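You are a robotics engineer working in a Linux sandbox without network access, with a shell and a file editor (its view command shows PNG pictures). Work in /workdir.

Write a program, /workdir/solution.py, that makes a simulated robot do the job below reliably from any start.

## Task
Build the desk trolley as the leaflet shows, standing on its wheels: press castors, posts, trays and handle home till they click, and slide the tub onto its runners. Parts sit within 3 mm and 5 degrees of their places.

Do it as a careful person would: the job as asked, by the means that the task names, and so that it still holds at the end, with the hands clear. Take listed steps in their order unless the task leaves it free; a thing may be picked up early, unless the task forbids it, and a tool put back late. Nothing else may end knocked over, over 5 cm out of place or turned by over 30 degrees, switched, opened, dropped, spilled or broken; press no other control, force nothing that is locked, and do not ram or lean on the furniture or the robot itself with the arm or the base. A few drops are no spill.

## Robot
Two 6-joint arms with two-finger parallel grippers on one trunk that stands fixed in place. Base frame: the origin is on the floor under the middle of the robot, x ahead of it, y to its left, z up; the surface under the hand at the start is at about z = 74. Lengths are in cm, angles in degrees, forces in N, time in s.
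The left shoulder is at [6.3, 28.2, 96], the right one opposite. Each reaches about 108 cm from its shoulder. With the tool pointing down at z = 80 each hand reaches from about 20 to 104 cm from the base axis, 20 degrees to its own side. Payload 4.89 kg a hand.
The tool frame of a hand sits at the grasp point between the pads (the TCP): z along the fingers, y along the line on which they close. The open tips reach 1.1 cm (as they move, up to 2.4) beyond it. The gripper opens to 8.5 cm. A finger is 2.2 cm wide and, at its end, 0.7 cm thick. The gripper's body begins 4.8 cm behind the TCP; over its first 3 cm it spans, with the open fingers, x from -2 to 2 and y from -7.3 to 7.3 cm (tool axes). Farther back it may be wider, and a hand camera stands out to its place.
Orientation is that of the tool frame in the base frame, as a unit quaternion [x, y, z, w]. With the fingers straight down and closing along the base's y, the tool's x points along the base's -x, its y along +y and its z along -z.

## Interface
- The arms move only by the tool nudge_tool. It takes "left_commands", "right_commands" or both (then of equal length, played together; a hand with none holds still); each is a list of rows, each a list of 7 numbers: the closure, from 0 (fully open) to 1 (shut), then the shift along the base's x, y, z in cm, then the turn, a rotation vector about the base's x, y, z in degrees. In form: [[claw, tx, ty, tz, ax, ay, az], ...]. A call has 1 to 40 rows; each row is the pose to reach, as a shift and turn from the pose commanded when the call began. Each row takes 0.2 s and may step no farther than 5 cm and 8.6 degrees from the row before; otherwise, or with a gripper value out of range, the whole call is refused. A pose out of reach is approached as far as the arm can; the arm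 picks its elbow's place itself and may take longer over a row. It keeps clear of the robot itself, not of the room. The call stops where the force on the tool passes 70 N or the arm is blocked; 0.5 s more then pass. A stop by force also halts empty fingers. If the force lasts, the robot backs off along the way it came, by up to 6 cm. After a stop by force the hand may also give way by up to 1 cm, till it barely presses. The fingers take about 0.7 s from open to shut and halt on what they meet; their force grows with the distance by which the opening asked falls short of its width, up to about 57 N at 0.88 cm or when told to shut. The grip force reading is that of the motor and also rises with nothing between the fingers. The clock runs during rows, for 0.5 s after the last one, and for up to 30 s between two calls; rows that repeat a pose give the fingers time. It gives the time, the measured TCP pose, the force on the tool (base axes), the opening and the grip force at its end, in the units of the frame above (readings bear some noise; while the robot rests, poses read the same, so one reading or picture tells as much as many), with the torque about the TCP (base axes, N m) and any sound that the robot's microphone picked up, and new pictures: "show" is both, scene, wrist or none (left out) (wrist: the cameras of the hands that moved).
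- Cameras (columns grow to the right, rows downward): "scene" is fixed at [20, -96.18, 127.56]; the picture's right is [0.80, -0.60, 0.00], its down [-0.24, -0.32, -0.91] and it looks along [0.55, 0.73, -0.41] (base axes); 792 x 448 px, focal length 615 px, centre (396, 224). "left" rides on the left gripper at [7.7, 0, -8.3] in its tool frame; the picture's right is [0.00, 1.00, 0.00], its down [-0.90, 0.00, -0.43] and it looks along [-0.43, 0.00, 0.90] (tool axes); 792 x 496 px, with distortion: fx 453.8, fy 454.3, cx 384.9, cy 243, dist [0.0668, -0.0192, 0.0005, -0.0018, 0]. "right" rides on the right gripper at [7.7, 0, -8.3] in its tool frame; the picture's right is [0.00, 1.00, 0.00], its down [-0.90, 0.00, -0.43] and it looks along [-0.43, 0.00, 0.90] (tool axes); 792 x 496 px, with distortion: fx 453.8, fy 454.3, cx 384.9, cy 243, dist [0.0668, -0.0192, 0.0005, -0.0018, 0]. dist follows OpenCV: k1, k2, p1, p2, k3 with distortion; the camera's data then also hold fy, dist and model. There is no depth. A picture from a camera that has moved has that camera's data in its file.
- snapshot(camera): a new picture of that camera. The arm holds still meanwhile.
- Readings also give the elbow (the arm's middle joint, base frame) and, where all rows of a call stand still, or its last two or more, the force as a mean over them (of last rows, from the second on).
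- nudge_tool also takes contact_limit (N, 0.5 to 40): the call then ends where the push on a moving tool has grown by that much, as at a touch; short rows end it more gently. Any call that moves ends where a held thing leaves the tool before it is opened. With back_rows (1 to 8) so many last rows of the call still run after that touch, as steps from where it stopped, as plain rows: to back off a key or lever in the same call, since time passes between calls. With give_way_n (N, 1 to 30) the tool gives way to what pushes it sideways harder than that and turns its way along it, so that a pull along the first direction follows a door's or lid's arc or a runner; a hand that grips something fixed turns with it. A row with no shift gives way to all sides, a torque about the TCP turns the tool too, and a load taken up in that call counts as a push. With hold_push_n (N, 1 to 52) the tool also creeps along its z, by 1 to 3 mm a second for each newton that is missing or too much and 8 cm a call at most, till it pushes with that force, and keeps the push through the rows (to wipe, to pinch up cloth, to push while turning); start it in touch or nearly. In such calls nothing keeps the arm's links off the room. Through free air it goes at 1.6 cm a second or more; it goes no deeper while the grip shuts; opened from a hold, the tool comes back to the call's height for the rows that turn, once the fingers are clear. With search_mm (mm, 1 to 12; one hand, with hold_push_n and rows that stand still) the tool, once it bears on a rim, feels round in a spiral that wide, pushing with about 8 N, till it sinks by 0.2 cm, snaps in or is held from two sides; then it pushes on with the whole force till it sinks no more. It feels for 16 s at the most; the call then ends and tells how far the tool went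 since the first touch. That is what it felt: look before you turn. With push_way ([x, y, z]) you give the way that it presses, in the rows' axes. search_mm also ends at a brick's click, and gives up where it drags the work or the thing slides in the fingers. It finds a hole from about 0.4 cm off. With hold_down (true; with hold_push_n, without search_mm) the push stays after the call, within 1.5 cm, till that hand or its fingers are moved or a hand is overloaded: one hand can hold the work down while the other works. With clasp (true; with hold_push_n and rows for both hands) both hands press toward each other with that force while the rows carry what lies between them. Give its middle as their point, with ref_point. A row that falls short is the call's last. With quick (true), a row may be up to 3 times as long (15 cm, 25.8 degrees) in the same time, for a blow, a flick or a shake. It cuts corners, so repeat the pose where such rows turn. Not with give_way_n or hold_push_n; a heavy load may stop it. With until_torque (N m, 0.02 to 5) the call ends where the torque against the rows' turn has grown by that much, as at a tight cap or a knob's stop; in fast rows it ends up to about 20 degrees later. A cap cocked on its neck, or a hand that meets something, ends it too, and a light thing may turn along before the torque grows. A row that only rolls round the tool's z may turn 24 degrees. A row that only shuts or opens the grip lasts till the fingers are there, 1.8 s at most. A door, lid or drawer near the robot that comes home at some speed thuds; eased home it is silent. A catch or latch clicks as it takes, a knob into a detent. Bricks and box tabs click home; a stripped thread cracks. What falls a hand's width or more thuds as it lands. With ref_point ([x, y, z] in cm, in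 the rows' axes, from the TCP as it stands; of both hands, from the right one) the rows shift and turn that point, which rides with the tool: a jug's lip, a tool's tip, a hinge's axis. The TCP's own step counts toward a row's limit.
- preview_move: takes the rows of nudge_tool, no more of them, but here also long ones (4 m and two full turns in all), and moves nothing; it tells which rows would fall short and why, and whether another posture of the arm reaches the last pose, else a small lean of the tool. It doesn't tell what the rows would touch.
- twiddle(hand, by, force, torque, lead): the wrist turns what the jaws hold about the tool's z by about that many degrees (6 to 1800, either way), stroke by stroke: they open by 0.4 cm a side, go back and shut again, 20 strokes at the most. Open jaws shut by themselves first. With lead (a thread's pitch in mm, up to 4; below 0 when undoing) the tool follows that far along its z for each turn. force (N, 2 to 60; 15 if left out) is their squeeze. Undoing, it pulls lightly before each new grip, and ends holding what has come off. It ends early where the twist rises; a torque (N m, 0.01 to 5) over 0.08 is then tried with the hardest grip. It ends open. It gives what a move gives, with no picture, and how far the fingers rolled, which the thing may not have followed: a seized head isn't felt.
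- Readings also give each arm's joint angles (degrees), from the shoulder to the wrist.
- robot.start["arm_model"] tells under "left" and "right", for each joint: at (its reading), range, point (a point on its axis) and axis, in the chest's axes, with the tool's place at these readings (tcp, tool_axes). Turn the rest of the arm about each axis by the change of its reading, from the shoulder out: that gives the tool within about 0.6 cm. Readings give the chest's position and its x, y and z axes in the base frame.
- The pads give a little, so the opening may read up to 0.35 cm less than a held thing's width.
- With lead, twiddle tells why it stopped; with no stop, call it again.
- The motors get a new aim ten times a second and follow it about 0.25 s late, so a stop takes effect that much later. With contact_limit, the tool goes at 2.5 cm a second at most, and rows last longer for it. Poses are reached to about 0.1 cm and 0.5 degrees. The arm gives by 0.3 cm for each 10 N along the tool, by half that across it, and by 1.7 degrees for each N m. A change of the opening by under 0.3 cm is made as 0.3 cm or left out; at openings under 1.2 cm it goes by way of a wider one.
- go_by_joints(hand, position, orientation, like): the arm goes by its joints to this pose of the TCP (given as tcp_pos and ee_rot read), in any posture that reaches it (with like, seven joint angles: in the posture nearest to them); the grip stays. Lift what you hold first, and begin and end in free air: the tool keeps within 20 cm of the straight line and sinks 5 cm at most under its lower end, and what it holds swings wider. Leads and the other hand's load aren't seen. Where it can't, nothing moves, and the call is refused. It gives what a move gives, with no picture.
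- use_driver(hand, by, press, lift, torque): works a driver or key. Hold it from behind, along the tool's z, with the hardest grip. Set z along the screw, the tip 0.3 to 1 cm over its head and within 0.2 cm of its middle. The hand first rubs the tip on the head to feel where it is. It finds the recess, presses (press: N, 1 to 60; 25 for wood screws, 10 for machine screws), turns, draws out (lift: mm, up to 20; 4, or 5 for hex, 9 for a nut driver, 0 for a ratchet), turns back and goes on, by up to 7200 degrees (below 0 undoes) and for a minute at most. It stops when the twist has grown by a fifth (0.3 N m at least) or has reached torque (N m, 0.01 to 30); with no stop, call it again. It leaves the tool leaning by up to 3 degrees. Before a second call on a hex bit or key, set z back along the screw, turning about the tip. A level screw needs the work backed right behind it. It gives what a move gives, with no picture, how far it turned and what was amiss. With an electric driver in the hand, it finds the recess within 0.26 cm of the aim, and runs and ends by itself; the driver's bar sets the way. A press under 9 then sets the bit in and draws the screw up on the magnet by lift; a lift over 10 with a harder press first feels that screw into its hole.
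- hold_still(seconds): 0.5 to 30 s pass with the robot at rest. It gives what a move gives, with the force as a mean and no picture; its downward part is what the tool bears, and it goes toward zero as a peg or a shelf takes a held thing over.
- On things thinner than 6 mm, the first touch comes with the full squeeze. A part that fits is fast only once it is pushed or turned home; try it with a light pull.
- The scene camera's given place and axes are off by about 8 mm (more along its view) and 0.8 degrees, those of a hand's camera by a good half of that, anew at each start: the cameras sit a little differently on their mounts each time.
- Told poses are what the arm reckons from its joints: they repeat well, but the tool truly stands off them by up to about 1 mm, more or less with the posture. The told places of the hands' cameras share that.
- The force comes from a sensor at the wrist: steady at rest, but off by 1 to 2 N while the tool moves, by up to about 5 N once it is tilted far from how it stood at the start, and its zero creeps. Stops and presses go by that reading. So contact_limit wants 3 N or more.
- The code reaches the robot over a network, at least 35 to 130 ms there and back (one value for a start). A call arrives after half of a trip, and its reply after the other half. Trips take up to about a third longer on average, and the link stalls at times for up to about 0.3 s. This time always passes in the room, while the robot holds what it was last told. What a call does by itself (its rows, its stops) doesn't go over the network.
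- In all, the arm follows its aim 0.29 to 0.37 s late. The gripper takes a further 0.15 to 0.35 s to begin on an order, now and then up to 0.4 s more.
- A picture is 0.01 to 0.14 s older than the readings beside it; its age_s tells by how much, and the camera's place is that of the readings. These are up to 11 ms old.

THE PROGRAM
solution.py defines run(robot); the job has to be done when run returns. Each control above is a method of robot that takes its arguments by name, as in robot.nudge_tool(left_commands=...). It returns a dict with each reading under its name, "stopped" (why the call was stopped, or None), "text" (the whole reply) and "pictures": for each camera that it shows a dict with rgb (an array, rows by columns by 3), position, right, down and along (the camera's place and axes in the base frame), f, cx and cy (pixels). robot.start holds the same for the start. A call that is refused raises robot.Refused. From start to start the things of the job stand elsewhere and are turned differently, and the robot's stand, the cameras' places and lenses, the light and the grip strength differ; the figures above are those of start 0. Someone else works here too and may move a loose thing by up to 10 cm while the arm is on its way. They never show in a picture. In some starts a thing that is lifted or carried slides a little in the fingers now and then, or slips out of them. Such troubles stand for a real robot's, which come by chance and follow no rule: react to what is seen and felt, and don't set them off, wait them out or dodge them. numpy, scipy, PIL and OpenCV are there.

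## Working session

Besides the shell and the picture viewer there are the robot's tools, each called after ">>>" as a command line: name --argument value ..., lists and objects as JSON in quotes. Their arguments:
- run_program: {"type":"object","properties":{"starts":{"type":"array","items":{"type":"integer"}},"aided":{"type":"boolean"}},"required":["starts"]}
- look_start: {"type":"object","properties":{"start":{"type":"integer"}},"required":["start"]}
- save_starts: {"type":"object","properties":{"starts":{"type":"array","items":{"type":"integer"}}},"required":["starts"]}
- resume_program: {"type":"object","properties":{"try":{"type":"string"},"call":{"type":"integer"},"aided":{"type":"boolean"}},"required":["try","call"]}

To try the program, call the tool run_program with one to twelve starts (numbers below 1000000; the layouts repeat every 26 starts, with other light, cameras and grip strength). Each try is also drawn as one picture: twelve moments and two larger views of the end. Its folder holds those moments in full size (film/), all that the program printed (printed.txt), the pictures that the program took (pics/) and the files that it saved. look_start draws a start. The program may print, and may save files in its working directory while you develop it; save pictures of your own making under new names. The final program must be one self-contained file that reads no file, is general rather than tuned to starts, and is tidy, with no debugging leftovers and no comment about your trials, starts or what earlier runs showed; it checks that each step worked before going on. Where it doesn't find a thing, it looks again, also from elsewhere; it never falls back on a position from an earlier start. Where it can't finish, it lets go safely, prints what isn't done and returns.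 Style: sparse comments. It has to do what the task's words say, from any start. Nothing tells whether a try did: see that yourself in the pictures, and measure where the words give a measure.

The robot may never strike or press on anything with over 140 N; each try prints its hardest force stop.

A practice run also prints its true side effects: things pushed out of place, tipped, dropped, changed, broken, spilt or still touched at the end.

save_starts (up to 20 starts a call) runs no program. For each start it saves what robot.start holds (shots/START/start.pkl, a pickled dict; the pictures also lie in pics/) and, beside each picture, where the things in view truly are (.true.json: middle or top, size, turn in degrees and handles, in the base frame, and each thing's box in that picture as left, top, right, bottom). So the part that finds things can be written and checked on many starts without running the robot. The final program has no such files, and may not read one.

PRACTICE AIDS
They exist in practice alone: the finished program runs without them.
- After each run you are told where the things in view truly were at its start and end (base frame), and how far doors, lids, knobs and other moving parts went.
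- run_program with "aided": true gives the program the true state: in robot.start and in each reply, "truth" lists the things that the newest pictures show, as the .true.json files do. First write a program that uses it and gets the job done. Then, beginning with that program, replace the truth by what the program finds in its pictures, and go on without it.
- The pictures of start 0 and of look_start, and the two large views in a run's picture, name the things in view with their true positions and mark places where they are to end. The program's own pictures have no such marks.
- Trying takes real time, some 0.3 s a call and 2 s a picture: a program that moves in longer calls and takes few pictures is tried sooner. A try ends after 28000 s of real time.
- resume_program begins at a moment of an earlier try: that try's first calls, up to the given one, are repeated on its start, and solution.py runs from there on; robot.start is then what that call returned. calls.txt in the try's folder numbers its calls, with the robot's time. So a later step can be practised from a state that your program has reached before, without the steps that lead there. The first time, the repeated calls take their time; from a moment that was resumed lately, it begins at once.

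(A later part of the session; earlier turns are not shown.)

>>> run_program --starts '[374,375,376,377,378,379,380,381,382,383,384,385]'

```text
start 374: the program ran to its end; ended at 1438 s after 800 calls; force stops 0; side effects: none; picture: runs/076_start374/film.png
truly, at the start (base frame, cm): desk trolley base middle [86.5, -6.5, 75.3], turned -90.0 degrees; small hanging tub middle [81.7, -48.5, 75.8], turned -90.0 degrees; small castor middle [99.3, -28.8, 74.7], turned 152.0 degrees; small castor middle [87.4, -25.9, 74.7], turned -66.0 degrees; small castor middle [69.5, -3.3, 74.7], turned -34.0 degrees; small castor middle [90.9, -21.0, 74.6], turned 65.0 degrees; short post middle [71.1, 39.0, 79.5], turned -98.0 degrees; short post middle [70.3, 34.0, 79.5], turned -98.0 degrees; short post middle [69.6, 29.1, 79.5], turned -98.0 degrees; short post middle [68.9, 24.1, 79.5], turned -98.0 degrees; desk trolley shelf middle [101.3, 36.0, 75.3], turned -42.0 degrees; desk trolley top middle [107.9, -40.6, 75.8], turned -175.0 degrees; small push handle middle [87.7, 10.2, 78.3], turned -106.0 degrees; short post middle [76.4, 38.2, 79.5], turned -98.0 degrees; short post middle [75.7, 33.2, 79.5], turned -98.0 degrees; short post middle [75.0, 28.3, 79.5], turned -98.0 degrees
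truly, at the end (base frame, cm): desk trolley base middle [83.8, -7.0, 80.4], turned 92.0 degrees; small hanging tub middle [83.7, -7.0, 97.0], turned 91.0 degrees; small castor middle [77.8, 2.0, 78.2], turned 137.0 degrees; small castor middle [78.5, -16.4, 78.2], turned 152.0 degrees; short post middle [77.9, 2.0, 95.5], turned -10.0 degrees; short post middle [89.8, -16.0, 95.5], turned 160.0 degrees; short post middle [77.8, 2.0, 85.4], turned -171.0 degrees; short post middle [78.5, -16.4, 85.4], turned 69.0 degrees; desk trolley shelf middle [83.9, -7.0, 90.5], turned -88.0 degrees; desk trolley top middle [83.9, -7.0, 100.1], turned -88.0 degrees; small push handle middle [84.2, -17.4, 104.4], turned -88.0 degrees; short post middle [78.4, -16.4, 95.5], turned 23.0 degrees; short post middle [89.9, -16.0, 85.4], turned 173.0 degrees; post block middle [72.6, 31.1, 74.9], turned -98.0 degrees; castor block middle [74.5, -27.0, 74.8], turned -90.0 degrees
The trolley is built.

start 375: the program ran to its end; ended at 1882 s after 1041 calls; force stops 0; side effects: dt post4 on the floor; picture: runs/076_start375/film.png
truly, at the start (base frame, cm): desk trolley base middle [86.5, -6.5, 75.3], turned -90.0 degrees; small hanging tub middle [81.3, -46.9, 75.8], turned -81.0 degrees; small castor middle [73.0, -16.8, 74.7], turned 162.0 degrees; small castor middle [75.6, -6.2, 74.7], turned -92.0 degrees; small castor middle [76.4, -2.2, 74.7], turned -150.0 degrees; short post middle [73.6, 38.6, 79.5], turned -89.0 degrees; short post middle [73.8, 33.6, 79.5], turned -89.0 degrees; short post middle [73.9, 28.6, 79.5], turned -89.0 degrees; short post middle [74.0, 23.6, 79.5], turned -89.0 degrees; desk trolley shelf middle [97.1, 28.4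, 75.3], turned -102.0 degrees; desk trolley top middle [105.2, -42.0, 75.8], turned -150.0 degrees; small push handle middle [67.7, 5.1, 75.4], turned -130.0 degrees; short post middle [79.0, 38.7, 79.5], turned -89.0 degrees; short post middle [79.2, 33.7, 79.5], turned -89.0 degrees; short post middle [79.3, 28.7, 79.5], turned -89.0 degrees; short post middle [79.4, 23.7, 79.5], turned -89.0 degrees
truly, at the end (base frame, cm): desk trolley base middle [84.3, -6.0, 80.4], turned 89.0 degrees; small hanging tub middle [81.3, -46.9, 75.8], turned -81.0 degrees; small castor middle [89.9, -15.3, 78.2], turned -39.0 degrees; small castor middle [78.7, 3.2, 78.2], turned 135.0 degrees; short post middle [78.5, -15.1, 95.5], turned -146.0 degrees; short post middle [89.9, -15.3, 95.5], turned 166.0 degrees; short post middle [66.2, 28.5, 1.0], turned -55.0 degrees; desk trolley shelf middle [84.3, -6.0, 90.5], turned -91.0 degrees; desk trolley top middle [105.2, -42.0, 75.8], turned -150.0 degrees; small push handle middle [92.2, 46.9, 75.7], turned 101.0 degrees; short post middle [90.1, 3.0, 95.5], turned -106.0 degrees; short post middle [78.7, 3.3, 85.4], turned 16.0 degrees; short post middle [78.5, -15.2, 85.4], turned -59.0 degrees; short post middle [89.9, -15.3, 85.4], turned 176.0 degrees; post block middle [76.6, 31.1, 74.9], turned -88.0 degrees; castor block middle [74.5, -27.0, 74.8], turned -90.0 degrees
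truly, parts that move: small castor hood turns from 0 (shut) to 360 (open) degrees: 10.9 at the start, -123 to 101.4 on the way, -32.3 at the end; small castor wheel turns from 0 (shut) to 360 (open) degrees: 73.8 at the start, -17.9 to 80.7 on the way, 72.1 at the end; small castor hood turns from 0 (shut) to 360 (open) degrees: -102.8 at the start, -102.8 to -102.8 on the way, -102.8 at the end; small castor hood turns from 0 (shut) to 360 (open) degrees: 97.8 at the start, 94.1 to 97.8 on the way, 94.1 at the end; small castor hood turns from 0 (shut) to 360 (open) degrees: -10.3 at the start, -14.6 to -10.3 on the way, -14.6 at the end; small castor hood turns from 0 (shut) to 360 (open) degrees: -104.8 at the start, -104.8 to -104.7 on the way, -104.7 at the end; small castor hood turns from 0 (shut) to 360 (open) degrees: 87.8 at the start, 85.8 to 87.8 on the way, 85.8 at the end; small castor hood turns from 0 (shut) to 360 (open) degrees: -17.8 at the start, -18.5 to -17.1 on the way, -17.1 at the end
the post slipped out of the fingers
there is no free way for the arm
there is no free way for the arm
there is no free way for the arm
no post is in view
no post is in view
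no post is in view
no post is in view
no post is in view
no post is in view
no post is in view
Not done: 1 x post, 1 x top, 1 x handle, 1 x tub

start 376: the program ran to its end; ended at 1455 s after 822 calls; force stops 0; side effects: none; picture: runs/076_start376/film.png
truly, at the start (base frame, cm): desk trolley base middle [81.5, -6.5, 75.3], turned -90.0 degrees; small hanging tub middle [74.6, -45.2, 75.8], turned -126.0 degrees; small castor middle [64.9, -16.2, 74.7], turned -66.0 degrees; small castor middle [84.0, -25.5, 74.7], turned 87.0 degrees; small castor middle [69.1, -12.3, 74.7], turned -101.0 degrees; small castor middle [69.3, 0.0, 74.7], turned 154.0 degrees; short post middle [71.5, 32.9, 79.5], turned -86.0 degrees; short post middle [71.8, 27.9, 79.5], turned -86.0 degrees; short post middle [72.1, 22.9, 79.5], turned -86.0 degrees; short post middle [72.5, 17.9, 79.5], turned -86.0 degrees; desk trolley shelf middle [90.1, 19.1, 75.3], turned -86.0 degrees; desk trolley top middle [97.8, -36.0, 75.8], turned 77.0 degrees; small push handle middle [70.9, 8.8, 78.3], turned -89.0 degrees; short post middle [76.9, 33.2, 79.5], turned -86.0 degrees; short post middle [77.2, 28.2, 79.5], turned -86.0 degrees; short post middle [77.5, 23.3, 79.5], turned -86.0 degrees
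truly, at the end (base frame, cm): desk trolley base middle [79.2, -7.1, 80.4], turned 89.0 degrees; small hanging tub middle [79.2, -7.0, 97.0], turned 89.0 degrees; small castor middle [73.4, -16.2, 78.2], turned -135.0 degrees; small castor middle [73.6, 2.2, 78.2], turned 138.0 degrees; short post middle [73.6, 2.1, 95.5], turned 123.0 degrees; short post middle [73.6, 2.2, 85.4], turned 106.0 degrees; short post middle [73.4, -16.2, 85.4], turned -58.0 degrees; desk trolley shelf middle [79.2, -7.1, 90.5], turned -91.0 degrees; desk trolley top middle [79.2, -7.1, 100.1], turned -91.0 degrees; small push handle middle [79.1, -17.5, 104.4], turned -91.0 degrees; short post middle [85.0, 2.0, 95.5], turned -41.0 degrees; short post middle [73.4, -16.3, 95.5], turned -102.0 degrees; short post middle [85.0, 2.0, 85.4], turned -28.0 degrees; castor block middle [69.5, -27.0, 74.8], turned -90.0 degrees
truly, parts that move: small castor wheel turns from 0 (shut) to 360 (open) degrees: 46.7 at the start, 17.2 to 49.4 on the way, 21 at the end; small castor hood turns from 0 (shut) to 360 (open) degrees: 102.8 at the start, -144.9 to 111.5 on the way, -9.6 at the end
The trolley is built.

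start 377: the program ran to its end; ended at 1467 s after 821 calls; force stops 0; side effects: none; picture: runs/076_start377/film.png
truly, at the start (base frame, cm): desk trolley base middle [86.5, -16.5, 75.3], turned -90.0 degrees; small hanging tub middle [73.9, -53.4, 75.8], turned -91.0 degrees; small castor middle [83.6, -32.2, 74.7], turned -125.0 degrees; small castor middle [69.0, -22.9, 74.7], turned -106.0 degrees; small castor middle [87.7, -31.6, 74.7], turned 74.0 degrees; short post middle [75.3, 24.0, 79.5], turned -103.0 degrees; short post middle [74.2, 19.2, 79.5], turned -103.0 degrees; short post middle [73.1, 14.3, 79.5], turned -103.0 degrees; short post middle [72.0, 9.4, 79.5], turned -103.0 degrees; desk trolley shelf middle [93.2, 19.5, 75.3], turned 93.0 degrees; desk trolley top middle [94.4, -55.3, 75.8], turned 88.0 degrees; small push handle middle [82.3, -0.9, 78.3], turned -89.0 degrees; short post middle [80.5, 22.8, 79.5], turned -103.0 degrees; short post middle [79.4, 18.0, 79.5], turned -103.0 degrees; short post middle [78.3, 13.1, 79.5], turned -103.0 degrees; short post middle [77.2, 8.2, 79.5], turned -103.0 degrees
truly, at the end (base frame, cm): desk trolley base middle [83.9, -15.9, 80.4], turned 91.0 degrees; small hanging tub middle [83.7, -16.0, 97.0], turned -89.0 degrees; small castor middle [78.0, -6.8, 78.2], turned 139.0 degrees; short post middle [89.4, -6.6, 95.5], turned -177.0 degrees; short post middle [78.3, -25.2, 95.5], turned 93.0 degrees; short post middle [78.0, -6.8, 85.4], turned -143.0 degrees; short post middle [78.3, -25.2, 85.4], turned 65.0 degrees; desk trolley shelf middle [83.9, -15.9, 90.5], turned 91.0 degrees; desk trolley top middle [83.9, -15.9, 100.1], turned -89.0 degrees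; small push handle middle [84.1, -26.3, 104.4], turned -89.0 degrees; short post middle [78.0, -6.8, 95.5], turned 78.0 degrees; short post middle [89.4, -6.6, 85.4], turned -11.0 degrees; short post middle [89.7, -25.0, 85.4], turned -117.0 degrees; castor block middle [74.5, -37.0, 74.8], turned -90.0 degrees
truly, parts that move: small castor hood turns from 0 (shut) to 360 (open) degrees: -94.1 at the start, -116.1 to 110.5 on the way, -6.2 at the end; small castor wheel turns from 0 (shut) to 360 (open) degrees: 35.5 at the start, -7.5 to 88 on the way, 79.5 at the end; small castor hood turns from 0 (shut) to 360 (open) degrees: 100 at the start, 99 to 100 on the way, 99 at the end; small castor hood turns from 0 (shut) to 360 (open) degrees: -2.1 at the start, -3.9 to -2.1 on the way, -3.9 at the end; small castor hood turns from 0 (shut) to 360 (open) degrees: -38.9 at the start, -38.9 to -38.9 on the way, -38.9 at the end; small castor hood turns from 0 (shut) to 360 (open) degrees: -103.4 at the start, -104.4 to -103.4 on the way, -104.4 at the end; small castor hood turns from 0 (shut) to 360 (open) degrees: -108 at the start, -115.4 to -108 on the way, -115.4 at the end; small castor hood turns from 0 (shut) to 360 (open) degrees: 95.5 at the start, 94.9 to 105.8 on the way, 105.5 at the end
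The trolley is built.

start 378: the program ran to its end; ended at 1514 s after 873 calls; force stops 0; side effects: none; picture: runs/076_start378/film.png
truly, at the start (base frame, cm): desk trolley base middle [86.5, -16.5, 75.3], turned -90.0 degrees; small hanging tub middle [87.2, -61.3, 75.8], turned -91.0 degrees; small castor middle [76.2, -23.2, 74.6], turned 9.0 degrees; small castor middle [72.9, -16.9, 74.7], turned -61.0 degrees; small castor middle [71.3, -8.1, 74.7], turned -116.0 degrees; small castor middle [74.5, -47.2, 74.6], turned 99.0 degrees; short post middle [70.8, 25.9, 79.5], turned -91.0 degrees; short post middle [70.8, 20.9, 79.5], turned -91.0 degrees; short post middle [70.7, 15.9, 79.5], turned -91.0 degrees; short post middle [70.6, 10.9, 79.5], turned -91.0 degrees; desk trolley shelf middle [101.6, 19.3, 75.3], turned -37.0 degrees; desk trolley top middle [93.7, -39.9, 75.8], turned 96.0 degrees; small push handle middle [100.7, -15.9, 75.7], turned 3.0 degrees; short post middle [76.2, 25.9, 79.5], turned -91.0 degrees; short post middle [76.2, 20.9, 79.5], turned -91.0 degrees; short post middle [76.1, 15.9, 79.5], turned -91.0 degrees
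truly, at the end (base frame, cm): desk trolley base middle [83.5, -15.1, 80.4], turned 91.0 degrees; small hanging tub middle [83.5, -15.2, 97.0], turned -89.0 degrees; small castor middle [77.6, -6.1, 78.2], turned 133.0 degrees; short post middle [77.6, -6.1, 95.5], turned -88.0 degrees; short post middle [78.0, -24.5, 95.5], turned 148.0 degrees; short post middle [77.6, -6.1, 85.4], turned -135.0 degrees; short post middle [78.0, -24.5, 85.4], turned 74.0 degrees; desk trolley shelf middle [83.5, -15.1, 90.5], turned -89.0 degrees; desk trolley top middle [83.5, -15.1, 100.1], turned 91.0 degrees; small push handle middle [83.2, -4.7, 104.4], turned 91.0 degrees; short post middle [89.0, -5.8, 95.5], turned -135.0 degrees; short post middle [89.4, -24.2, 95.5], turned -179.0 degrees; short post middle [89.0, -5.8, 85.4], turned -45.0 degrees; short post middle [89.4, -24.2, 85.4], turned -104.0 degrees; castor block middle [74.5, -37.0, 74.8], turned -90.0 degrees
truly, parts that move: small castor wheel turns from 0 (shut) to 360 (open) degrees: 2 at the start, -9.3 to 79.5 on the way, 29.3 at the end; small castor hood turns from 0 (shut) to 360 (open) degrees: 0.1 at the start, -147.1 to 106.1 on the way, 14.3 at the end; small castor hood turns from 0 (shut) to 360 (open) degrees: -132.9 at the start, -133.5 to -132.9 on the way, -133.5 at the end; small castor hood turns from 0 (shut) to 360 (open) degrees: 101.1 at the start, 97.6 to 101.1 on the way, 97.7 at the end; small castor hood turns from 0 (shut) to 360 (open) degrees: -136.8 at the start, -136.8 to -136.6 on the way, -136.6 at the end; small castor hood turns from 0 (shut) to 360 (open) degrees: -141.1 at the start, -143.1 to -140.9 on the way, -141.6 at the end; small castor hood turns from 0 (shut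) to 360 (open) degrees: 93.7 at the start, 92.1 to 103.6 on the way, 103.6 at the end; small castor hood turns from 0 (shut) to 360 (open) degrees: -139.2 at the start, -141.3 to -139.2 on the way, -140.9 at the end
The trolley is built.

start 379: the program ran to its end; ended at 1648 s after 931 calls; force stops 0; side effects: none; picture: runs/076_start379/film.png
truly, at the start (base frame, cm): desk trolley base middle [81.5, -11.5, 75.3], turned -90.0 degrees; small hanging tub middle [70.2, -52.6, 75.8], turned -83.0 degrees; small castor middle [93.1, -15.8, 74.7], turned -114.0 degrees; small castor middle [91.1, -25.5, 74.7], turned 54.0 degrees; small castor middle [65.5, -9.8, 74.7], turned 95.0 degrees; small castor middle [69.1, -21.6, 74.6], turned -69.0 degrees; short post middle [66.1, 33.6, 79.5], turned -78.0 degrees; short post middle [67.2, 28.7, 79.5], turned -78.0 degrees; short post middle [68.2, 23.8, 79.5], turned -78.0 degrees; short post middle [69.3, 18.9, 79.5], turned -78.0 degrees; desk trolley shelf middle [96.5, 29.2, 75.3], turned 53.0 degrees; desk trolley top middle [91.8, -49.9, 75.8], turned -16.0 degrees; small push handle middle [63.8, 5.1, 75.7], turned -163.0 degrees; short post middle [71.4, 34.7, 79.5], turned -78.0 degrees; short post middle [72.4, 29.8, 79.5], turned -78.0 degrees; short post middle [73.5, 24.9, 79.5], turned -78.0 degrees
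truly, at the end (base frame, cm): desk trolley base middle [78.9, -12.3, 80.4], turned 90.0 degrees; small castor middle [73.3, -3.0, 78.2], turned 135.0 degrees; small castor middle [73.2, -21.4, 78.2], turned -150.0 degrees; short post middle [84.6, -21.5, 95.5], turned 10.0 degrees; short post middle [84.6, -21.5, 85.4], turned -34.0 degrees; desk trolley shelf middle [78.9, -12.3, 90.5], turned 89.0 degrees; desk trolley top middle [78.9, -12.3, 100.1], turned -91.0 degrees; small push handle middle [78.8, -22.7, 104.4], turned -91.0 degrees; short post middle [73.3, -3.0, 95.5], turned -1.0 degrees; short post middle [73.3, -3.0, 85.4], turned -48.0 degrees; castor block middle [69.5, -32.0, 74.8], turned -90.0 degrees; post block middle [70.3, 26.8, 74.9], turned -78.0 degrees
the fingers missed the tub
The trolley is built.

start 380: the program ran to its end; ended at 1468 s after 821 calls; force stops 0; side effects: none; picture: runs/076_start380/film.png
truly, at the start (base frame, cm): desk trolley base middle [81.5, -11.5, 75.3], turned -90.0 degrees; small hanging tub middle [70.8, -52.1, 75.8], turned -101.0 degrees; small castor middle [69.5, -15.7, 74.7], turned 103.0 degrees; small castor middle [69.1, -4.8, 74.7], turned 105.0 degrees; small castor middle [62.0, -38.4, 74.7], turned -87.0 degrees; small castor middle [98.6, -12.6, 74.7], turned 139.0 degrees; short post middle [69.0, 30.2, 79.5], turned -82.0 degrees; short post middle [69.6, 25.2, 79.5], turned -82.0 degrees; short post middle [70.3, 20.3, 79.5], turned -82.0 degrees; short post middle [71.0, 15.3, 79.5], turned -82.0 degrees; desk trolley shelf middle [94.6, 28.6, 75.3], turned 22.0 degrees; desk trolley top middle [91.3, -46.0, 75.8], turned 112.0 degrees; small push handle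 middle [78.4, 4.7, 78.3], turned -86.0 degrees; short post middle [74.3, 30.9, 79.5], turned -82.0 degrees; short post middle [75.0, 25.9, 79.5], turned -82.0 degrees; short post middle [75.7, 21.0, 79.5], turned -82.0 degrees
truly, at the end (base frame, cm): desk trolley base middle [78.6, -11.2, 80.4], turned 91.0 degrees; small hanging tub middle [78.6, -11.3, 97.0], turned -89.0 degrees; small castor middle [72.8, -2.1, 78.2], turned 136.0 degrees; small castor middle [73.1, -20.5, 78.2], turned -140.0 degrees; short post middle [72.8, -2.1, 95.5], turned -9.0 degrees; short post middle [73.1, -20.5, 95.5], turned 142.0 degrees; short post middle [72.8, -2.1, 85.4], turned 38.0 degrees; short post middle [73.1, -20.5, 85.4], turned 99.0 degrees; desk trolley shelf middle [78.6, -11.2, 90.5], turned 91.0 degrees; desk trolley top middle [78.6, -11.2, 100.1], turned -89.0 degrees; small push handle middle [78.8, -21.6, 104.4], turned -89.0 degrees; short post middle [84.5, -20.3, 95.5], turned 142.0 degrees; short post middle [84.2, -1.9, 85.4], turned 144.0 degrees; short post middle [84.5, -20.3, 85.4], turned 26.0 degrees; castor block middle [69.5, -32.0, 74.8], turned -90.0 degrees
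The trolley is built.

start 381: the program ran to its end; ended at 1699 s after 964 calls; force stops 0; side effects: none; picture: runs/076_start381/film.png
truly, at the start (base frame, cm): desk trolley base middle [86.5, -1.5, 75.3], turned -90.0 degrees; small hanging tub middle [73.9, -50.7, 75.8], turned -167.0 degrees; small castor middle [75.7, -3.7, 74.7], turned -77.0 degrees; small castor middle [77.5, -33.6, 74.7], turned -139.0 degrees; small castor middle [65.1, -23.4, 74.6], turned 19.0 degrees; small castor middle [70.1, 0.1, 74.7], turned -80.0 degrees; short post middle [71.2, 42.9, 79.5], turned -96.0 degrees; short post middle [70.7, 37.9, 79.5], turned -96.0 degrees; short post middle [70.2, 32.9, 79.5], turned -96.0 degrees; short post middle [69.7, 28.0, 79.5], turned -96.0 degrees; desk trolley shelf middle [98.2, 36.1, 75.3], turned 68.0 degrees; desk trolley top middle [95.1, -29.7, 75.8], turned -22.0 degrees; small push handle middle [101.7, 9.6, 75.7], turned -22.0 degrees; short post middle [76.6, 42.3, 79.5], turned -96.0 degrees; short post middle [76.1, 37.4, 79.5], turned -96.0 degrees; short post middle [75.6, 32.4, 79.5], turned -96.0 degrees
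truly, at the end (base frame, cm): desk trolley base middle [83.9, -1.4, 80.4], turned 89.0 degrees; small hanging tub middle [83.9, -1.3, 97.0], turned 89.0 degrees; small castor middle [78.3, 7.9, 78.2], turned 139.0 degrees; small castor middle [78.0, -10.5, 78.2], turned -137.0 degrees; short post middle [78.3, 7.9, 95.5], turned -6.0 degrees; short post middle [78.3, 7.9, 85.4], turned 173.0 degrees; short post middle [89.4, -10.7, 85.4], turned -83.0 degrees; desk trolley shelf middle [83.9, -1.4, 90.5], turned 89.0 degrees; desk trolley top middle [83.9, -1.4, 100.1], turned -91.0 degrees; small push handle middle [83.7, -11.9, 104.4], turned -91.0 degrees; short post middle [78.0, -10.5, 95.5], turned -97.0 degrees; short post middle [89.4, -10.7, 95.5], turned -25.0 degrees; short post middle [78.0, -10.5, 85.4], turned 82.0 degrees; post block middle [73.2, 35.2, 74.9], turned -96.0 degrees
truly, parts that move: small castor wheel turns from 0 (shut) to 360 (open) degrees: -1 at the start, -11.3 to 93.2 on the way, 87.4 at the end; small castor hood turns from 0 (shut) to 360 (open) degrees: 0 at the start, -116.6 to 116.8 on the way, -22.3 at the end; small castor hood turns from 0 (shut) to 360 (open) degrees: 9.8 at the start, 6 to 9.9 on the way, 7.1 at the end; small castor hood turns from 0 (shut) to 360 (open) degrees: 99.6 at the start, 98.1 to 108.3 on the way, 105.2 at the end; small castor hood turns from 0 (shut) to 360 (open) degrees: 8.4 at the start, 8.3 to 8.4 on the way, 8.3 at the end; small castor hood turns from 0 (shut) to 360 (open) degrees: 95.6 at the start, 95.3 to 95.9 on the way, 95.9 at the end; small castor hood turns from 0 (shut) to 360 (open) degrees: 95.5 at the start, 95.5 to 102.1 on the way, 102.1 at the end; small castor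 hood turns from 0 (shut) to 360 (open) degrees: 98.5 at the start, 95.6 to 103.7 on the way, 103.7 at the end
the fingers didn't get to the castor
the castor slipped out of the fingers
The trolley is built.

start 382: the program ran to its end; ended at 1564 s after 871 calls; force stops 0; side effects: none; picture: runs/076_start382/film.png
truly, at the start (base frame, cm): desk trolley base middle [81.5, -11.5, 75.3], turned -90.0 degrees; small hanging tub middle [73.2, -50.0, 75.8], turned -88.0 degrees; small castor middle [79.3, -33.7, 74.7], turned -97.0 degrees; small castor middle [65.5, -13.0, 74.7], turned 63.0 degrees; small castor middle [63.9, -6.4, 74.7], turned 16.0 degrees; small castor middle [68.5, -20.6, 74.7], turned 92.0 degrees; short post middle [67.1, 28.2, 79.5], turned -100.0 degrees; short post middle [66.3, 23.2, 79.5], turned -100.0 degrees; short post middle [65.5, 18.3, 79.5], turned -100.0 degrees; short post middle [64.6, 13.4, 79.5], turned -100.0 degrees; desk trolley shelf middle [92.6, 24.6, 75.3], turned -149.0 degrees; desk trolley top middle [92.1, -49.7, 75.8], turned 79.0 degrees; small push handle middle [96.7, -10.6, 75.7], turned -163.0 degrees; short post middle [72.5, 27.3, 79.5], turned -100.0 degrees; short post middle [71.6, 22.3, 79.5], turned -100.0 degrees; short post middle [70.8, 17.4, 79.5], turned -100.0 degrees
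truly, at the end (base frame, cm): desk trolley base middle [78.7, -11.2, 80.4], turned 91.0 degrees; small hanging tub middle [78.6, -11.2, 97.0], turned 91.0 degrees; small castor middle [73.1, -20.5, 78.2], turned -124.0 degrees; small castor middle [72.8, -2.1, 78.2], turned 130.0 degrees; short post middle [72.8, -2.1, 95.5], turned -128.0 degrees; short post middle [73.1, -20.5, 95.5], turned 112.0 degrees; short post middle [72.8, -2.1, 85.4], turned 82.0 degrees; short post middle [73.1, -20.5, 85.4], turned 171.0 degrees; desk trolley shelf middle [78.7, -11.2, 90.5], turned -89.0 degrees; desk trolley top middle [78.7, -11.2, 100.1], turned -89.0 degrees; small push handle middle [78.8, -21.6, 104.4], turned -89.0 degrees; short post middle [84.5, -20.3, 95.5], turned -70.0 degrees; short post middle [84.2, -1.9, 85.4], turned -68.0 degrees; short post middle [84.5, -20.3, 85.4], turned -115.0 degrees; castor block middle [69.5, -32.0, 74.8], turned -90.0 degrees; post block middle [68.6, 20.3, 74.9], turned -100.0 degrees
the fingers missed the castor
The trolley is built.

start 383: the program ran to its end; ended at 1531 s after 864 calls; force stops 0; side effects: none; picture: runs/076_start383/film.png
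truly, at the start (base frame, cm): desk trolley base middle [81.5, -11.5, 75.3], turned -90.0 degrees; small hanging tub middle [69.4, -57.5, 75.8], turned 13.0 degrees; small castor middle [71.4, -46.4, 74.6], turned -30.0 degrees; small castor middle [63.0, -42.7, 74.7], turned 131.0 degrees; small castor middle [85.7, -31.9, 74.7], turned 105.0 degrees; small castor middle [69.3, -19.8, 74.7], turned -113.0 degrees; short post middle [67.7, 27.1, 79.5], turned -91.0 degrees; short post middle [67.6, 22.1, 79.5], turned -91.0 degrees; short post middle [67.5, 17.1, 79.5], turned -91.0 degrees; short post middle [67.4, 12.1, 79.5], turned -91.0 degrees; desk trolley shelf middle [97.8, 22.6, 75.3], turned 90.0 degrees; desk trolley top middle [87.8, -46.1, 75.8], turned 93.0 degrees; small push handle middle [83.9, 4.1, 75.7], turned -92.0 degrees; short post middle [73.1, 27.0, 79.5], turned -91.0 degrees; short post middle [73.0, 22.0, 79.5], turned -91.0 degrees; short post middle [72.9, 17.0, 79.5], turned -91.0 degrees
truly, at the end (base frame, cm): desk trolley base middle [79.7, -15.2, 80.4], turned 71.0 degrees; small hanging tub middle [79.6, -15.2, 97.0], turned 71.0 degrees; small castor middle [71.3, -22.0, 78.2], turned -157.0 degrees; small castor middle [77.3, -4.7, 78.2], turned 116.0 degrees; short post middle [77.3, -4.7, 95.5], turned 114.0 degrees; short post middle [77.3, -4.7, 85.4], turned -79.0 degrees; desk trolley shelf middle [79.7, -15.2, 90.5], turned 71.0 degrees; desk trolley top middle [79.7, -15.2, 100.1], turned -109.0 degrees; short post middle [71.3, -22.0, 95.5], turned -35.0 degrees; short post middle [71.3, -22.0, 85.4], turned 39.0 degrees; castor block middle [69.5, -32.0, 74.8], turned -90.0 degrees; small castor hood middle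 [70.8, -21.4, 76.2], turned to 76.1 degrees (shut 0.0, open 360.0)
truly, parts that move: small castor hood turns from 0 (shut) to 360 (open) degrees: 0 at the start, -178.5 to 90.4 on the way, 76.1 at the end; small castor wheel turns from 0 (shut) to 360 (open) degrees: -0.6 at the start, -0.6 to 78.3 on the way, 26 at the end
The trolley is built.

start 384: the program ran to its end; ended at 1492 s after 860 calls; force stops 0; side effects: none; picture: runs/076_start384/film.png
truly, at the start (base frame, cm): desk trolley base middle [76.5, -11.5, 75.3], turned -90.0 degrees; small hanging tub middle [66.3, -52.5, 75.8], turned 91.0 degrees; small castor middle [59.5, -41.2, 74.7], turned -6.0 degrees; small castor middle [65.8, -12.7, 74.7], turned -162.0 degrees; small castor middle [59.8, -15.8, 74.7], turned 167.0 degrees; small castor middle [69.3, -41.3, 74.7], turned 175.0 degrees; short post middle [59.7, 27.4, 79.5], turned -84.0 degrees; short post middle [60.1, 22.4, 79.5], turned -84.0 degrees; short post middle [60.6, 17.4, 79.5], turned -84.0 degrees; short post middle [61.1, 12.4, 79.5], turned -84.0 degrees; desk trolley shelf middle [91.8, 31.9, 75.3], turned -159.0 degrees; desk trolley top middle [88.8, -51.1, 75.8], turned -13.0 degrees; small push handle middle [85.5, 12.0, 75.7], turned -56.0 degrees; short post middle [65.0, 27.9, 79.5], turned -84.0 degrees; short post middle [65.5, 22.9, 79.5], turned -84.0 degrees; short post middle [66.0, 17.9, 79.5], turned -84.0 degrees
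truly, at the end (base frame, cm): desk trolley base middle [74.0, -11.7, 80.4], turned 90.0 degrees; small hanging tub middle [74.1, -11.7, 97.0], turned 90.0 degrees; small castor middle [68.3, -2.5, 78.2], turned 137.0 degrees; small castor middle [68.3, -20.9, 78.2], turned -132.0 degrees; short post middle [68.3, -2.5, 95.5], turned 153.0 degrees; short post middle [68.3, -20.9, 95.5], turned 35.0 degrees; short post middle [68.3, -2.5, 85.4], turned 97.0 degrees; short post middle [68.3, -20.9, 85.4], turned -101.0 degrees; desk trolley shelf middle [74.0, -11.7, 90.5], turned -90.0 degrees; desk trolley top middle [74.0, -11.7, 100.1], turned -90.0 degrees; small push handle middle [74.0, -22.1, 104.4], turned -90.0 degrees; short post middle [79.7, -2.5, 95.5], turned -84.0 degrees; short post middle [79.7, -20.9, 95.5], turned -129.0 degrees; short post middle [79.7, -2.5, 85.4], turned -114.0 degrees; short post middle [79.7, -20.9, 85.4], turned 94.0 degrees; castor block middle [64.5, -32.0, 74.8], turned -90.0 degrees
The trolley is built.

start 385: the program ran to its end; ended at 1409 s after 813 calls; force stops 0; side effects: none; picture: runs/076_start385/film.png
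truly, at the start (base frame, cm): desk trolley base middle [86.5, -21.5, 75.3], turned -90.0 degrees; small hanging tub middle [78.6, -57.2, 75.8], turned 92.0 degrees; small castor middle [84.0, -43.9, 74.7], turned 122.0 degrees; small castor middle [97.5, -13.9, 74.7], turned -35.0 degrees; small castor middle [88.1, -39.6, 74.7], turned -134.0 degrees; small castor middle [68.7, -20.1, 74.7], turned 91.0 degrees; short post middle [74.6, 20.9, 79.5], turned -95.0 degrees; short post middle [74.2, 15.9, 79.5], turned -95.0 degrees; short post middle [73.8, 11.0, 79.5], turned -95.0 degrees; short post middle [73.3, 6.0, 79.5], turned -95.0 degrees; desk trolley shelf middle [91.6, 15.0, 75.3], turned -92.0 degrees; desk trolley top middle [101.5, -51.2, 75.8], turned -64.0 degrees; small push handle middle [86.5, -5.7, 75.9], turned 96.0 degrees; short post middle [80.0, 20.5, 79.5], turned -95.0 degrees; short post middle [79.6, 15.5, 79.5], turned -95.0 degrees; short post middle [79.1, 10.5, 79.5], turned -95.0 degrees
truly, at the end (base frame, cm): desk trolley base middle [84.6, -21.3, 80.4], turned 90.0 degrees; small hanging tub middle [84.6, -21.4, 97.0], turned 89.0 degrees; small castor middle [78.8, -30.5, 78.2], turned -131.0 degrees; small castor middle [78.9, -12.1, 78.2], turned 135.0 degrees; short post middle [78.9, -12.1, 95.5], turned -81.0 degrees; short post middle [78.8, -30.5, 95.5], turned 99.0 degrees; short post middle [78.9, -12.1, 85.4], turned -79.0 degrees; short post middle [78.8, -30.5, 85.4], turned 37.0 degrees; desk trolley shelf middle [84.6, -21.3, 90.5], turned -90.0 degrees; desk trolley top middle [84.6, -21.3, 100.1], turned -91.0 degrees; small push handle middle [84.5, -31.7, 104.4], turned -91.0 degrees; short post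 middle [90.3, -12.2, 95.5], turned -170.0 degrees; short post middle [90.3, -12.2, 85.4], turned -20.0 degrees; short post middle [90.2, -30.6, 85.4], turned 10.0 degrees; castor block middle [74.5, -42.0, 74.8], turned -90.0 degrees
truly, parts that move: small castor wheel turns from 0 (shut) to 360 (open) degrees: -0.2 at the start, -0.2 to -0.2 on the way, -0.2 at the end; small castor hood turns from 0 (shut) to 360 (open) degrees: 11.3 at the start, -183.2 to 103.5 on the way, -50.9 at the end
The trolley is built.
```

```bash
cd /workdir; for d in runs/076_*; do echo "== $d"; grep -E '!!|travel|SHORT|TEXT|thud|bear_on|enter' $d/log.txt | cut -c1-200 | head -14; done
```

```text
== runs/076_start374
[199 p48 49s]    bear_on -> (86.79 -6.31 78.46 y89.8 t179.8) [-0.6 -0.7  7.4]
[260 p56 54s]    bear_on -> (80.31 -4.45 78.59 y89.6 t179.7) [-1.5  0.7 10.4]
[776 p127 83s]    enter -> True
== runs/076_start375
[252 p55 52s]    bear_on -> (86.78 -6.26 78.47 y89.6 t179.8) [-1.7 -0.2  7.2]
[313 p61 54s]    travel right (73.96 23.53 87.15 y-104.1 t159.6) -> (89.41 -15.73 92.39 y104.8 t159.9) [2.53 3.  ] other (45.98 45.95 104.04 y170.0 t169.9)
[313 p61 54s] !! insert the post slipped out of the fingers pics [60] scores [0.85]
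[314 p61 54s]    heard: thud, thud
[349 p76 74s] !! inspect the post is not where it was pics [74, 73, 75] scores [0.17]
[481 p94 84s]    travel right (70.79 -17.26 94.98 y-140.6 t125.3) -> (78.04 -15.31 99.35 y88.8 t179.9) [3.  0.1] other (77.43 -3.50 82.74 y88.8 t170.1)
[481 p94 84s] !! approach there is no free way for the arm pics [93] scores [0.74]
[519 p109 99s] !! inspect the post is not where it was pics [107, 106, 108] scores [0.1]
[525 p112 100s] !! inspect the post is not where it was pics [110, 109, 111] scores [0.18]
[545 p118 106s]    travel right (68.70 -13.41 94.90 y-155.7 t125.3) -> (78.03 -15.37 99.35 y89.0 t179.9) [3.   0.08] other (77.45 -3.54 82.64 y89.1 t170.3)
[545 p118 106s] !! approach there is no free way for the arm pics [117] scores [0.73]
[583 p133 121s] !! inspect the post is not where it was pics [131, 130, 132] scores [0.02]
[604 p139 126s]    travel right (86.05 -18.10 100.75 y-80.1 t148.5) -> (78.16 -15.38 99.37 y89.1 t180.0) [3.   0.16] other (77.47 -3.55 82.65 y89.0 t169.9)
[604 p139 126s] !! approach there is no free way for the arm pics [138] scores [0.72]
== runs/076_start376
[242 p53 48s]    bear_on -> (81.50 -6.67 78.59 y91.2 t180.0) [-0.7  0.3  8.9]
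[761 p124 80s]    enter -> False
[800 p132 83s]    enter -> True
== runs/076_start377
[231 p50 44s]    bear_on -> (86.75 -16.23 78.56 y90.2 t180.0) [-2.  -0.4 11.5]
[592 p92 62s] !! steady the trolley can't be held pics [89, 90, 91] scores [0.8, 0.81, 0.79, 0.78, 0.82]
[603 p93 62s]    bear_on -> (77.54 -6.75 102.74 y90.2 t179.8) [-0.6 -1.2  7.1]
[608 p93 62s]    bear_on -> (77.67 -6.69 102.70 y90.2 t179.8) [-0.4 -1.3 23.3]
[799 p128 81s]    enter -> True
== runs/076_start378
[190 p47 52s]    bear_on -> (86.59 -16.50 78.46 y89.6 t179.8) [-2.9 -0.9 11.9]
[270 p59 58s]    bear_on -> (88.95 -14.22 78.44 y90.2 t179.9) [-1.  -0.4  7.2]
[637 p105 76s]    bear_on -> (89.11 -24.27 102.78 y151.6 t172.3) [-0.6 -0.4  6.7]
[642 p105 76s]    bear_on -> (89.31 -24.23 102.72 y151.8 t172.1) [-2.7 -0.2 23.6]
[853 p143 93s]    enter -> True
== runs/076_start379
[153 p42 41s]    bear_on -> (81.58 -11.77 78.52 y89.4 t179.8) [-1.1 -1.3  8.2]
[175 p47 46s]    bear_on -> (79.74 -8.45 78.59 y90.0 t179.9) [-2.5  1.2  8.5]
[245 p58 55s]    bear_on -> (77.97 -8.33 78.50 y90.2 t179.9) [-2.7 -1.3  9.1]
[323 p70 60s]    bear_on -> (84.59 -8.46 78.50 y88.9 t180.0) [-1.8 -1.1  7.3]
[818 p136 90s] !! close the fingers missed the tub pics [135] scores [0.86]
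[907 p157 98s]    enter -> True
== runs/076_start380
[232 p51 43s]    bear_on -> (81.91 -11.21 78.53 y89.8 t179.9) [-1.7 -1.3  9. ]
[420 p75 53s]    bear_on -> (83.53 -1.96 92.79 y-164.7 t171.8) [0.  0.2 6.9]
[425 p75 53s]    bear_on -> (83.65 -2.10 92.73 y-164.6 t171.5) [-0.8  0.5 22.8]
[796 p129 77s]    enter -> True
== runs/076_start381
[109 p36 37s] !! approach the fingers didn't get to the castor pics [35] scores [0.72]
[238 p64 63s] !! fetch the castor slipped out of the fingers pics [63] scores [0.8]
[338 p87 74s]    bear_on -> (86.67 -1.34 78.50 y89.0 t179.9) [-2.  -1.3 11.9]
[524 p111 83s]    bear_on -> (77.94 -10.45 92.62 y90.2 t179.6) [-0.4 -0.7  6.2]
[529 p111 83s]    bear_on -> (78.04 -10.51 92.56 y90.2 t179.4) [-1.8 -1.4 24.4]
[729 p140 94s]    bear_on -> (77.83 -10.26 102.75 y88.9 t179.4) [-0.7 -0.2  6.5]
[734 p140 94s]    bear_on -> (77.95 -10.42 102.69 y88.9 t179.2) [-1.9  0.1 21.9]
[942 p175 110s]    enter -> True
== runs/076_start382
[112 p36 38s] !! close the fingers missed the castor pics [35] scores [0.74]
[298 p71 64s]    bear_on -> (81.93 -11.27 78.50 y88.7 t179.9) [-1.7 -1.3  7.9]
[846 p147 98s]    enter -> True
== runs/076_start383
[250 p55 52s]    bear_on -> (81.74 -11.35 78.49 y88.4 t179.9) [ 0.3 -0.5 11.7]
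[621 p101 71s]    bear_on -> (71.13 -21.67 102.72 y70.3 t179.7) [-1.5  0.   7.6]
[625 p101 71s]    bear_on -> (71.18 -21.82 102.69 y70.5 t179.3) [-2.3  0.6 21.7]
[843 p139 89s]    enter -> True
== runs/076_start384
[225 p51 46s]    bear_on -> (76.75 -11.39 78.57 y88.3 t179.7) [-2.   1.5 10.9]
[598 p97 65s]    bear_on -> (79.27 -21.30 102.75 y89.6 t179.6) [-0.2 -0.3  5.4]
[603 p97 65s]    bear_on -> (79.37 -21.13 102.64 y89.6 t179.3) [-0.4 -1.1 23.9]
[794 p132 81s]    enter -> False
[836 p140 83s]    enter -> True
== runs/076_start385
[250 p54 51s]    bear_on -> (86.79 -21.55 78.49 y91.9 t179.6) [-2.2 -1.6  8. ]
[791 p128 83s]    enter -> True
```

View /workdir/runs/076_start375/film.png

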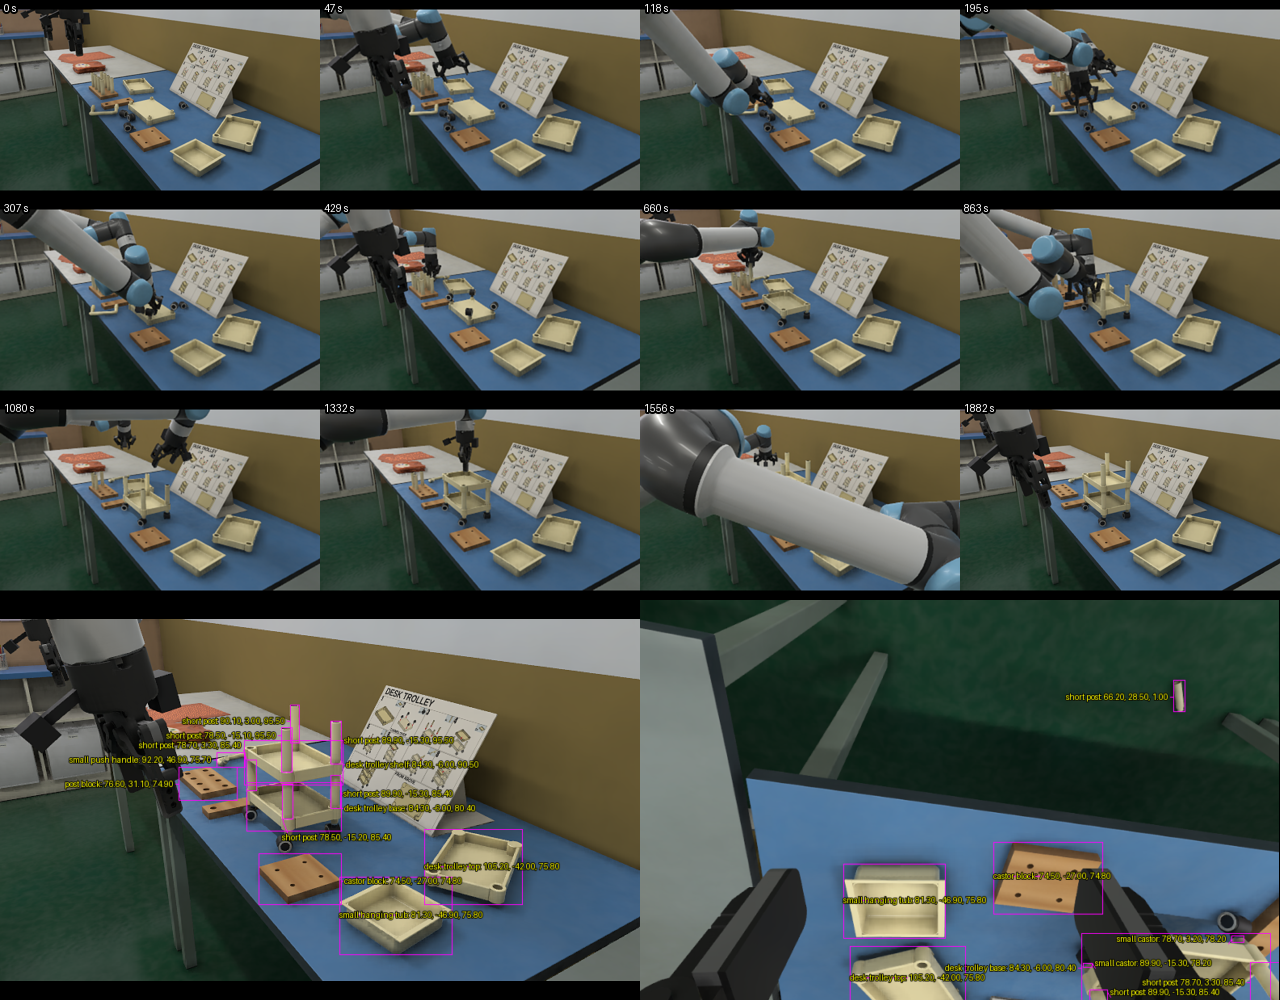

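```bash
cd /workdir; grep -n -B14 -A8 "slipped" runs/076_start375/log.txt | cut -c1-250; sed -n 305,318p runs/076_start375/calls.txt | cut -c1-400
```

```text
62-[283 p58 53s] carry_base  
63-[289 p59 53s]    approach -> left base(76.58 -6.55 79.10 y-90.1 t0.1) G(w0.6 o3.0 c0.29) tool (70.03 -6.30 82.53 y-90.2 t175.0) pics [58] scores [0.78]
64-[291 p59 53s]    close -> 0.64
65-[292 p59 53s] set_down left (83.60 -6.56 79.08 y-90.0 t0.0)
66-[294 p59 53s]    STOP row 12 (left hand): touch; the  [77.15, -6.38, 82.47] [-0.6, -0.2, -0.6]
67-[294 p59 53s]    relax (77.10 -6.39 82.58 y-89.8 t175.1) [-0.9  0.2 -0.8] True
68-[300 p60 54s]    locate_trolley -> base(83.69 -6.56 79.11 y-89.8 t0.1) pics [59] scores [0.85]
69-[300 p60 54s] == step 6 wall 559
70-[300 p60 54s] mount_post [9.2 5.7 0. ] 0
71-[300 p60 54s]    inspect -> post(74.03 23.60 75.81 y0.0 t0.0) pics [59] scores [0.85]
72-[308 p61 54s]    approach -> right post(73.97 23.57 75.80 y0.9 t0.4) G(w2.0 o3.6 c0.17) tool (73.98 23.51 83.19 y-104.6 t159.4) pics [60] scores [0.85]
73-[310 p61 54s]    close -> 1.96
74-[313 p61 54s]    STOP row 8 (right hand): the held th [78.47, 11.96, 92.46] [0.5, -0.6, 0.3]
75-[313 p61 54s]    travel right (73.96 23.53 87.15 y-104.1 t159.6) -> (89.41 -15.73 92.39 y104.8 t159.9) [2.53 3.  ] other (45.98 45.95 104.04 y170.0 t169.9)
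76:[313 p61 54s] !! insert the post slipped out of the fingers pics [60] scores [0.85]
77-[313 p61 54s] recover
78-[314 p61 54s]    heard: thud, thud
79-[349 p76 74s] !! inspect the post is not where it was pics [74, 73, 75] scores [0.17]
80-[349 p76 74s]    take_stock -> base(83.72 -6.53 79.07 y-89.8 t0.1) shelf(97.10 28.51 74.04 y78.0 t0.0) top(105.26 -41.98 75.10 y-149.9 t0.1) tub(81.36 -46.87 74.02 y99.0 t0.0) handle(92.63 44.06 76.48 y93.1 t124.7) 3 7
81-[349 p76 74s] mount_post [9.2 5.7 0. ] 0
82-[349 p76 74s]    inspect -> post(79.46 23.78 75.81 y-0.1 t0.0) pics [74, 73, 75] scores [0.17]
83-[357 p77 74s]    approach -> right post(79.40 23.68 75.82 y-0.3 t0.3) G(w2.0 o3.6 c0.00) tool (79.40 23.67 83.13 y-105.0 t150.1) pics [76] scores [0.87]
84-[359 p77 74s]    close -> 1.96
305 554.9 s nudge_tool
306 556.0 s nudge_tool
307 557.0 s nudge_tool
308 559.5 s nudge_tool
309 561.4 s nudge_tool
310 562.6 s nudge_tool
311 564.1 s nudge_tool
312 565.4 s nudge_tool
313 567.5 s nudge_tool
314 569.4 s nudge_tool
315 570.8 s nudge_tool
316 573.1 s nudge_tool
317 575.0 s nudge_tool
318 575.0 s snapshot
```

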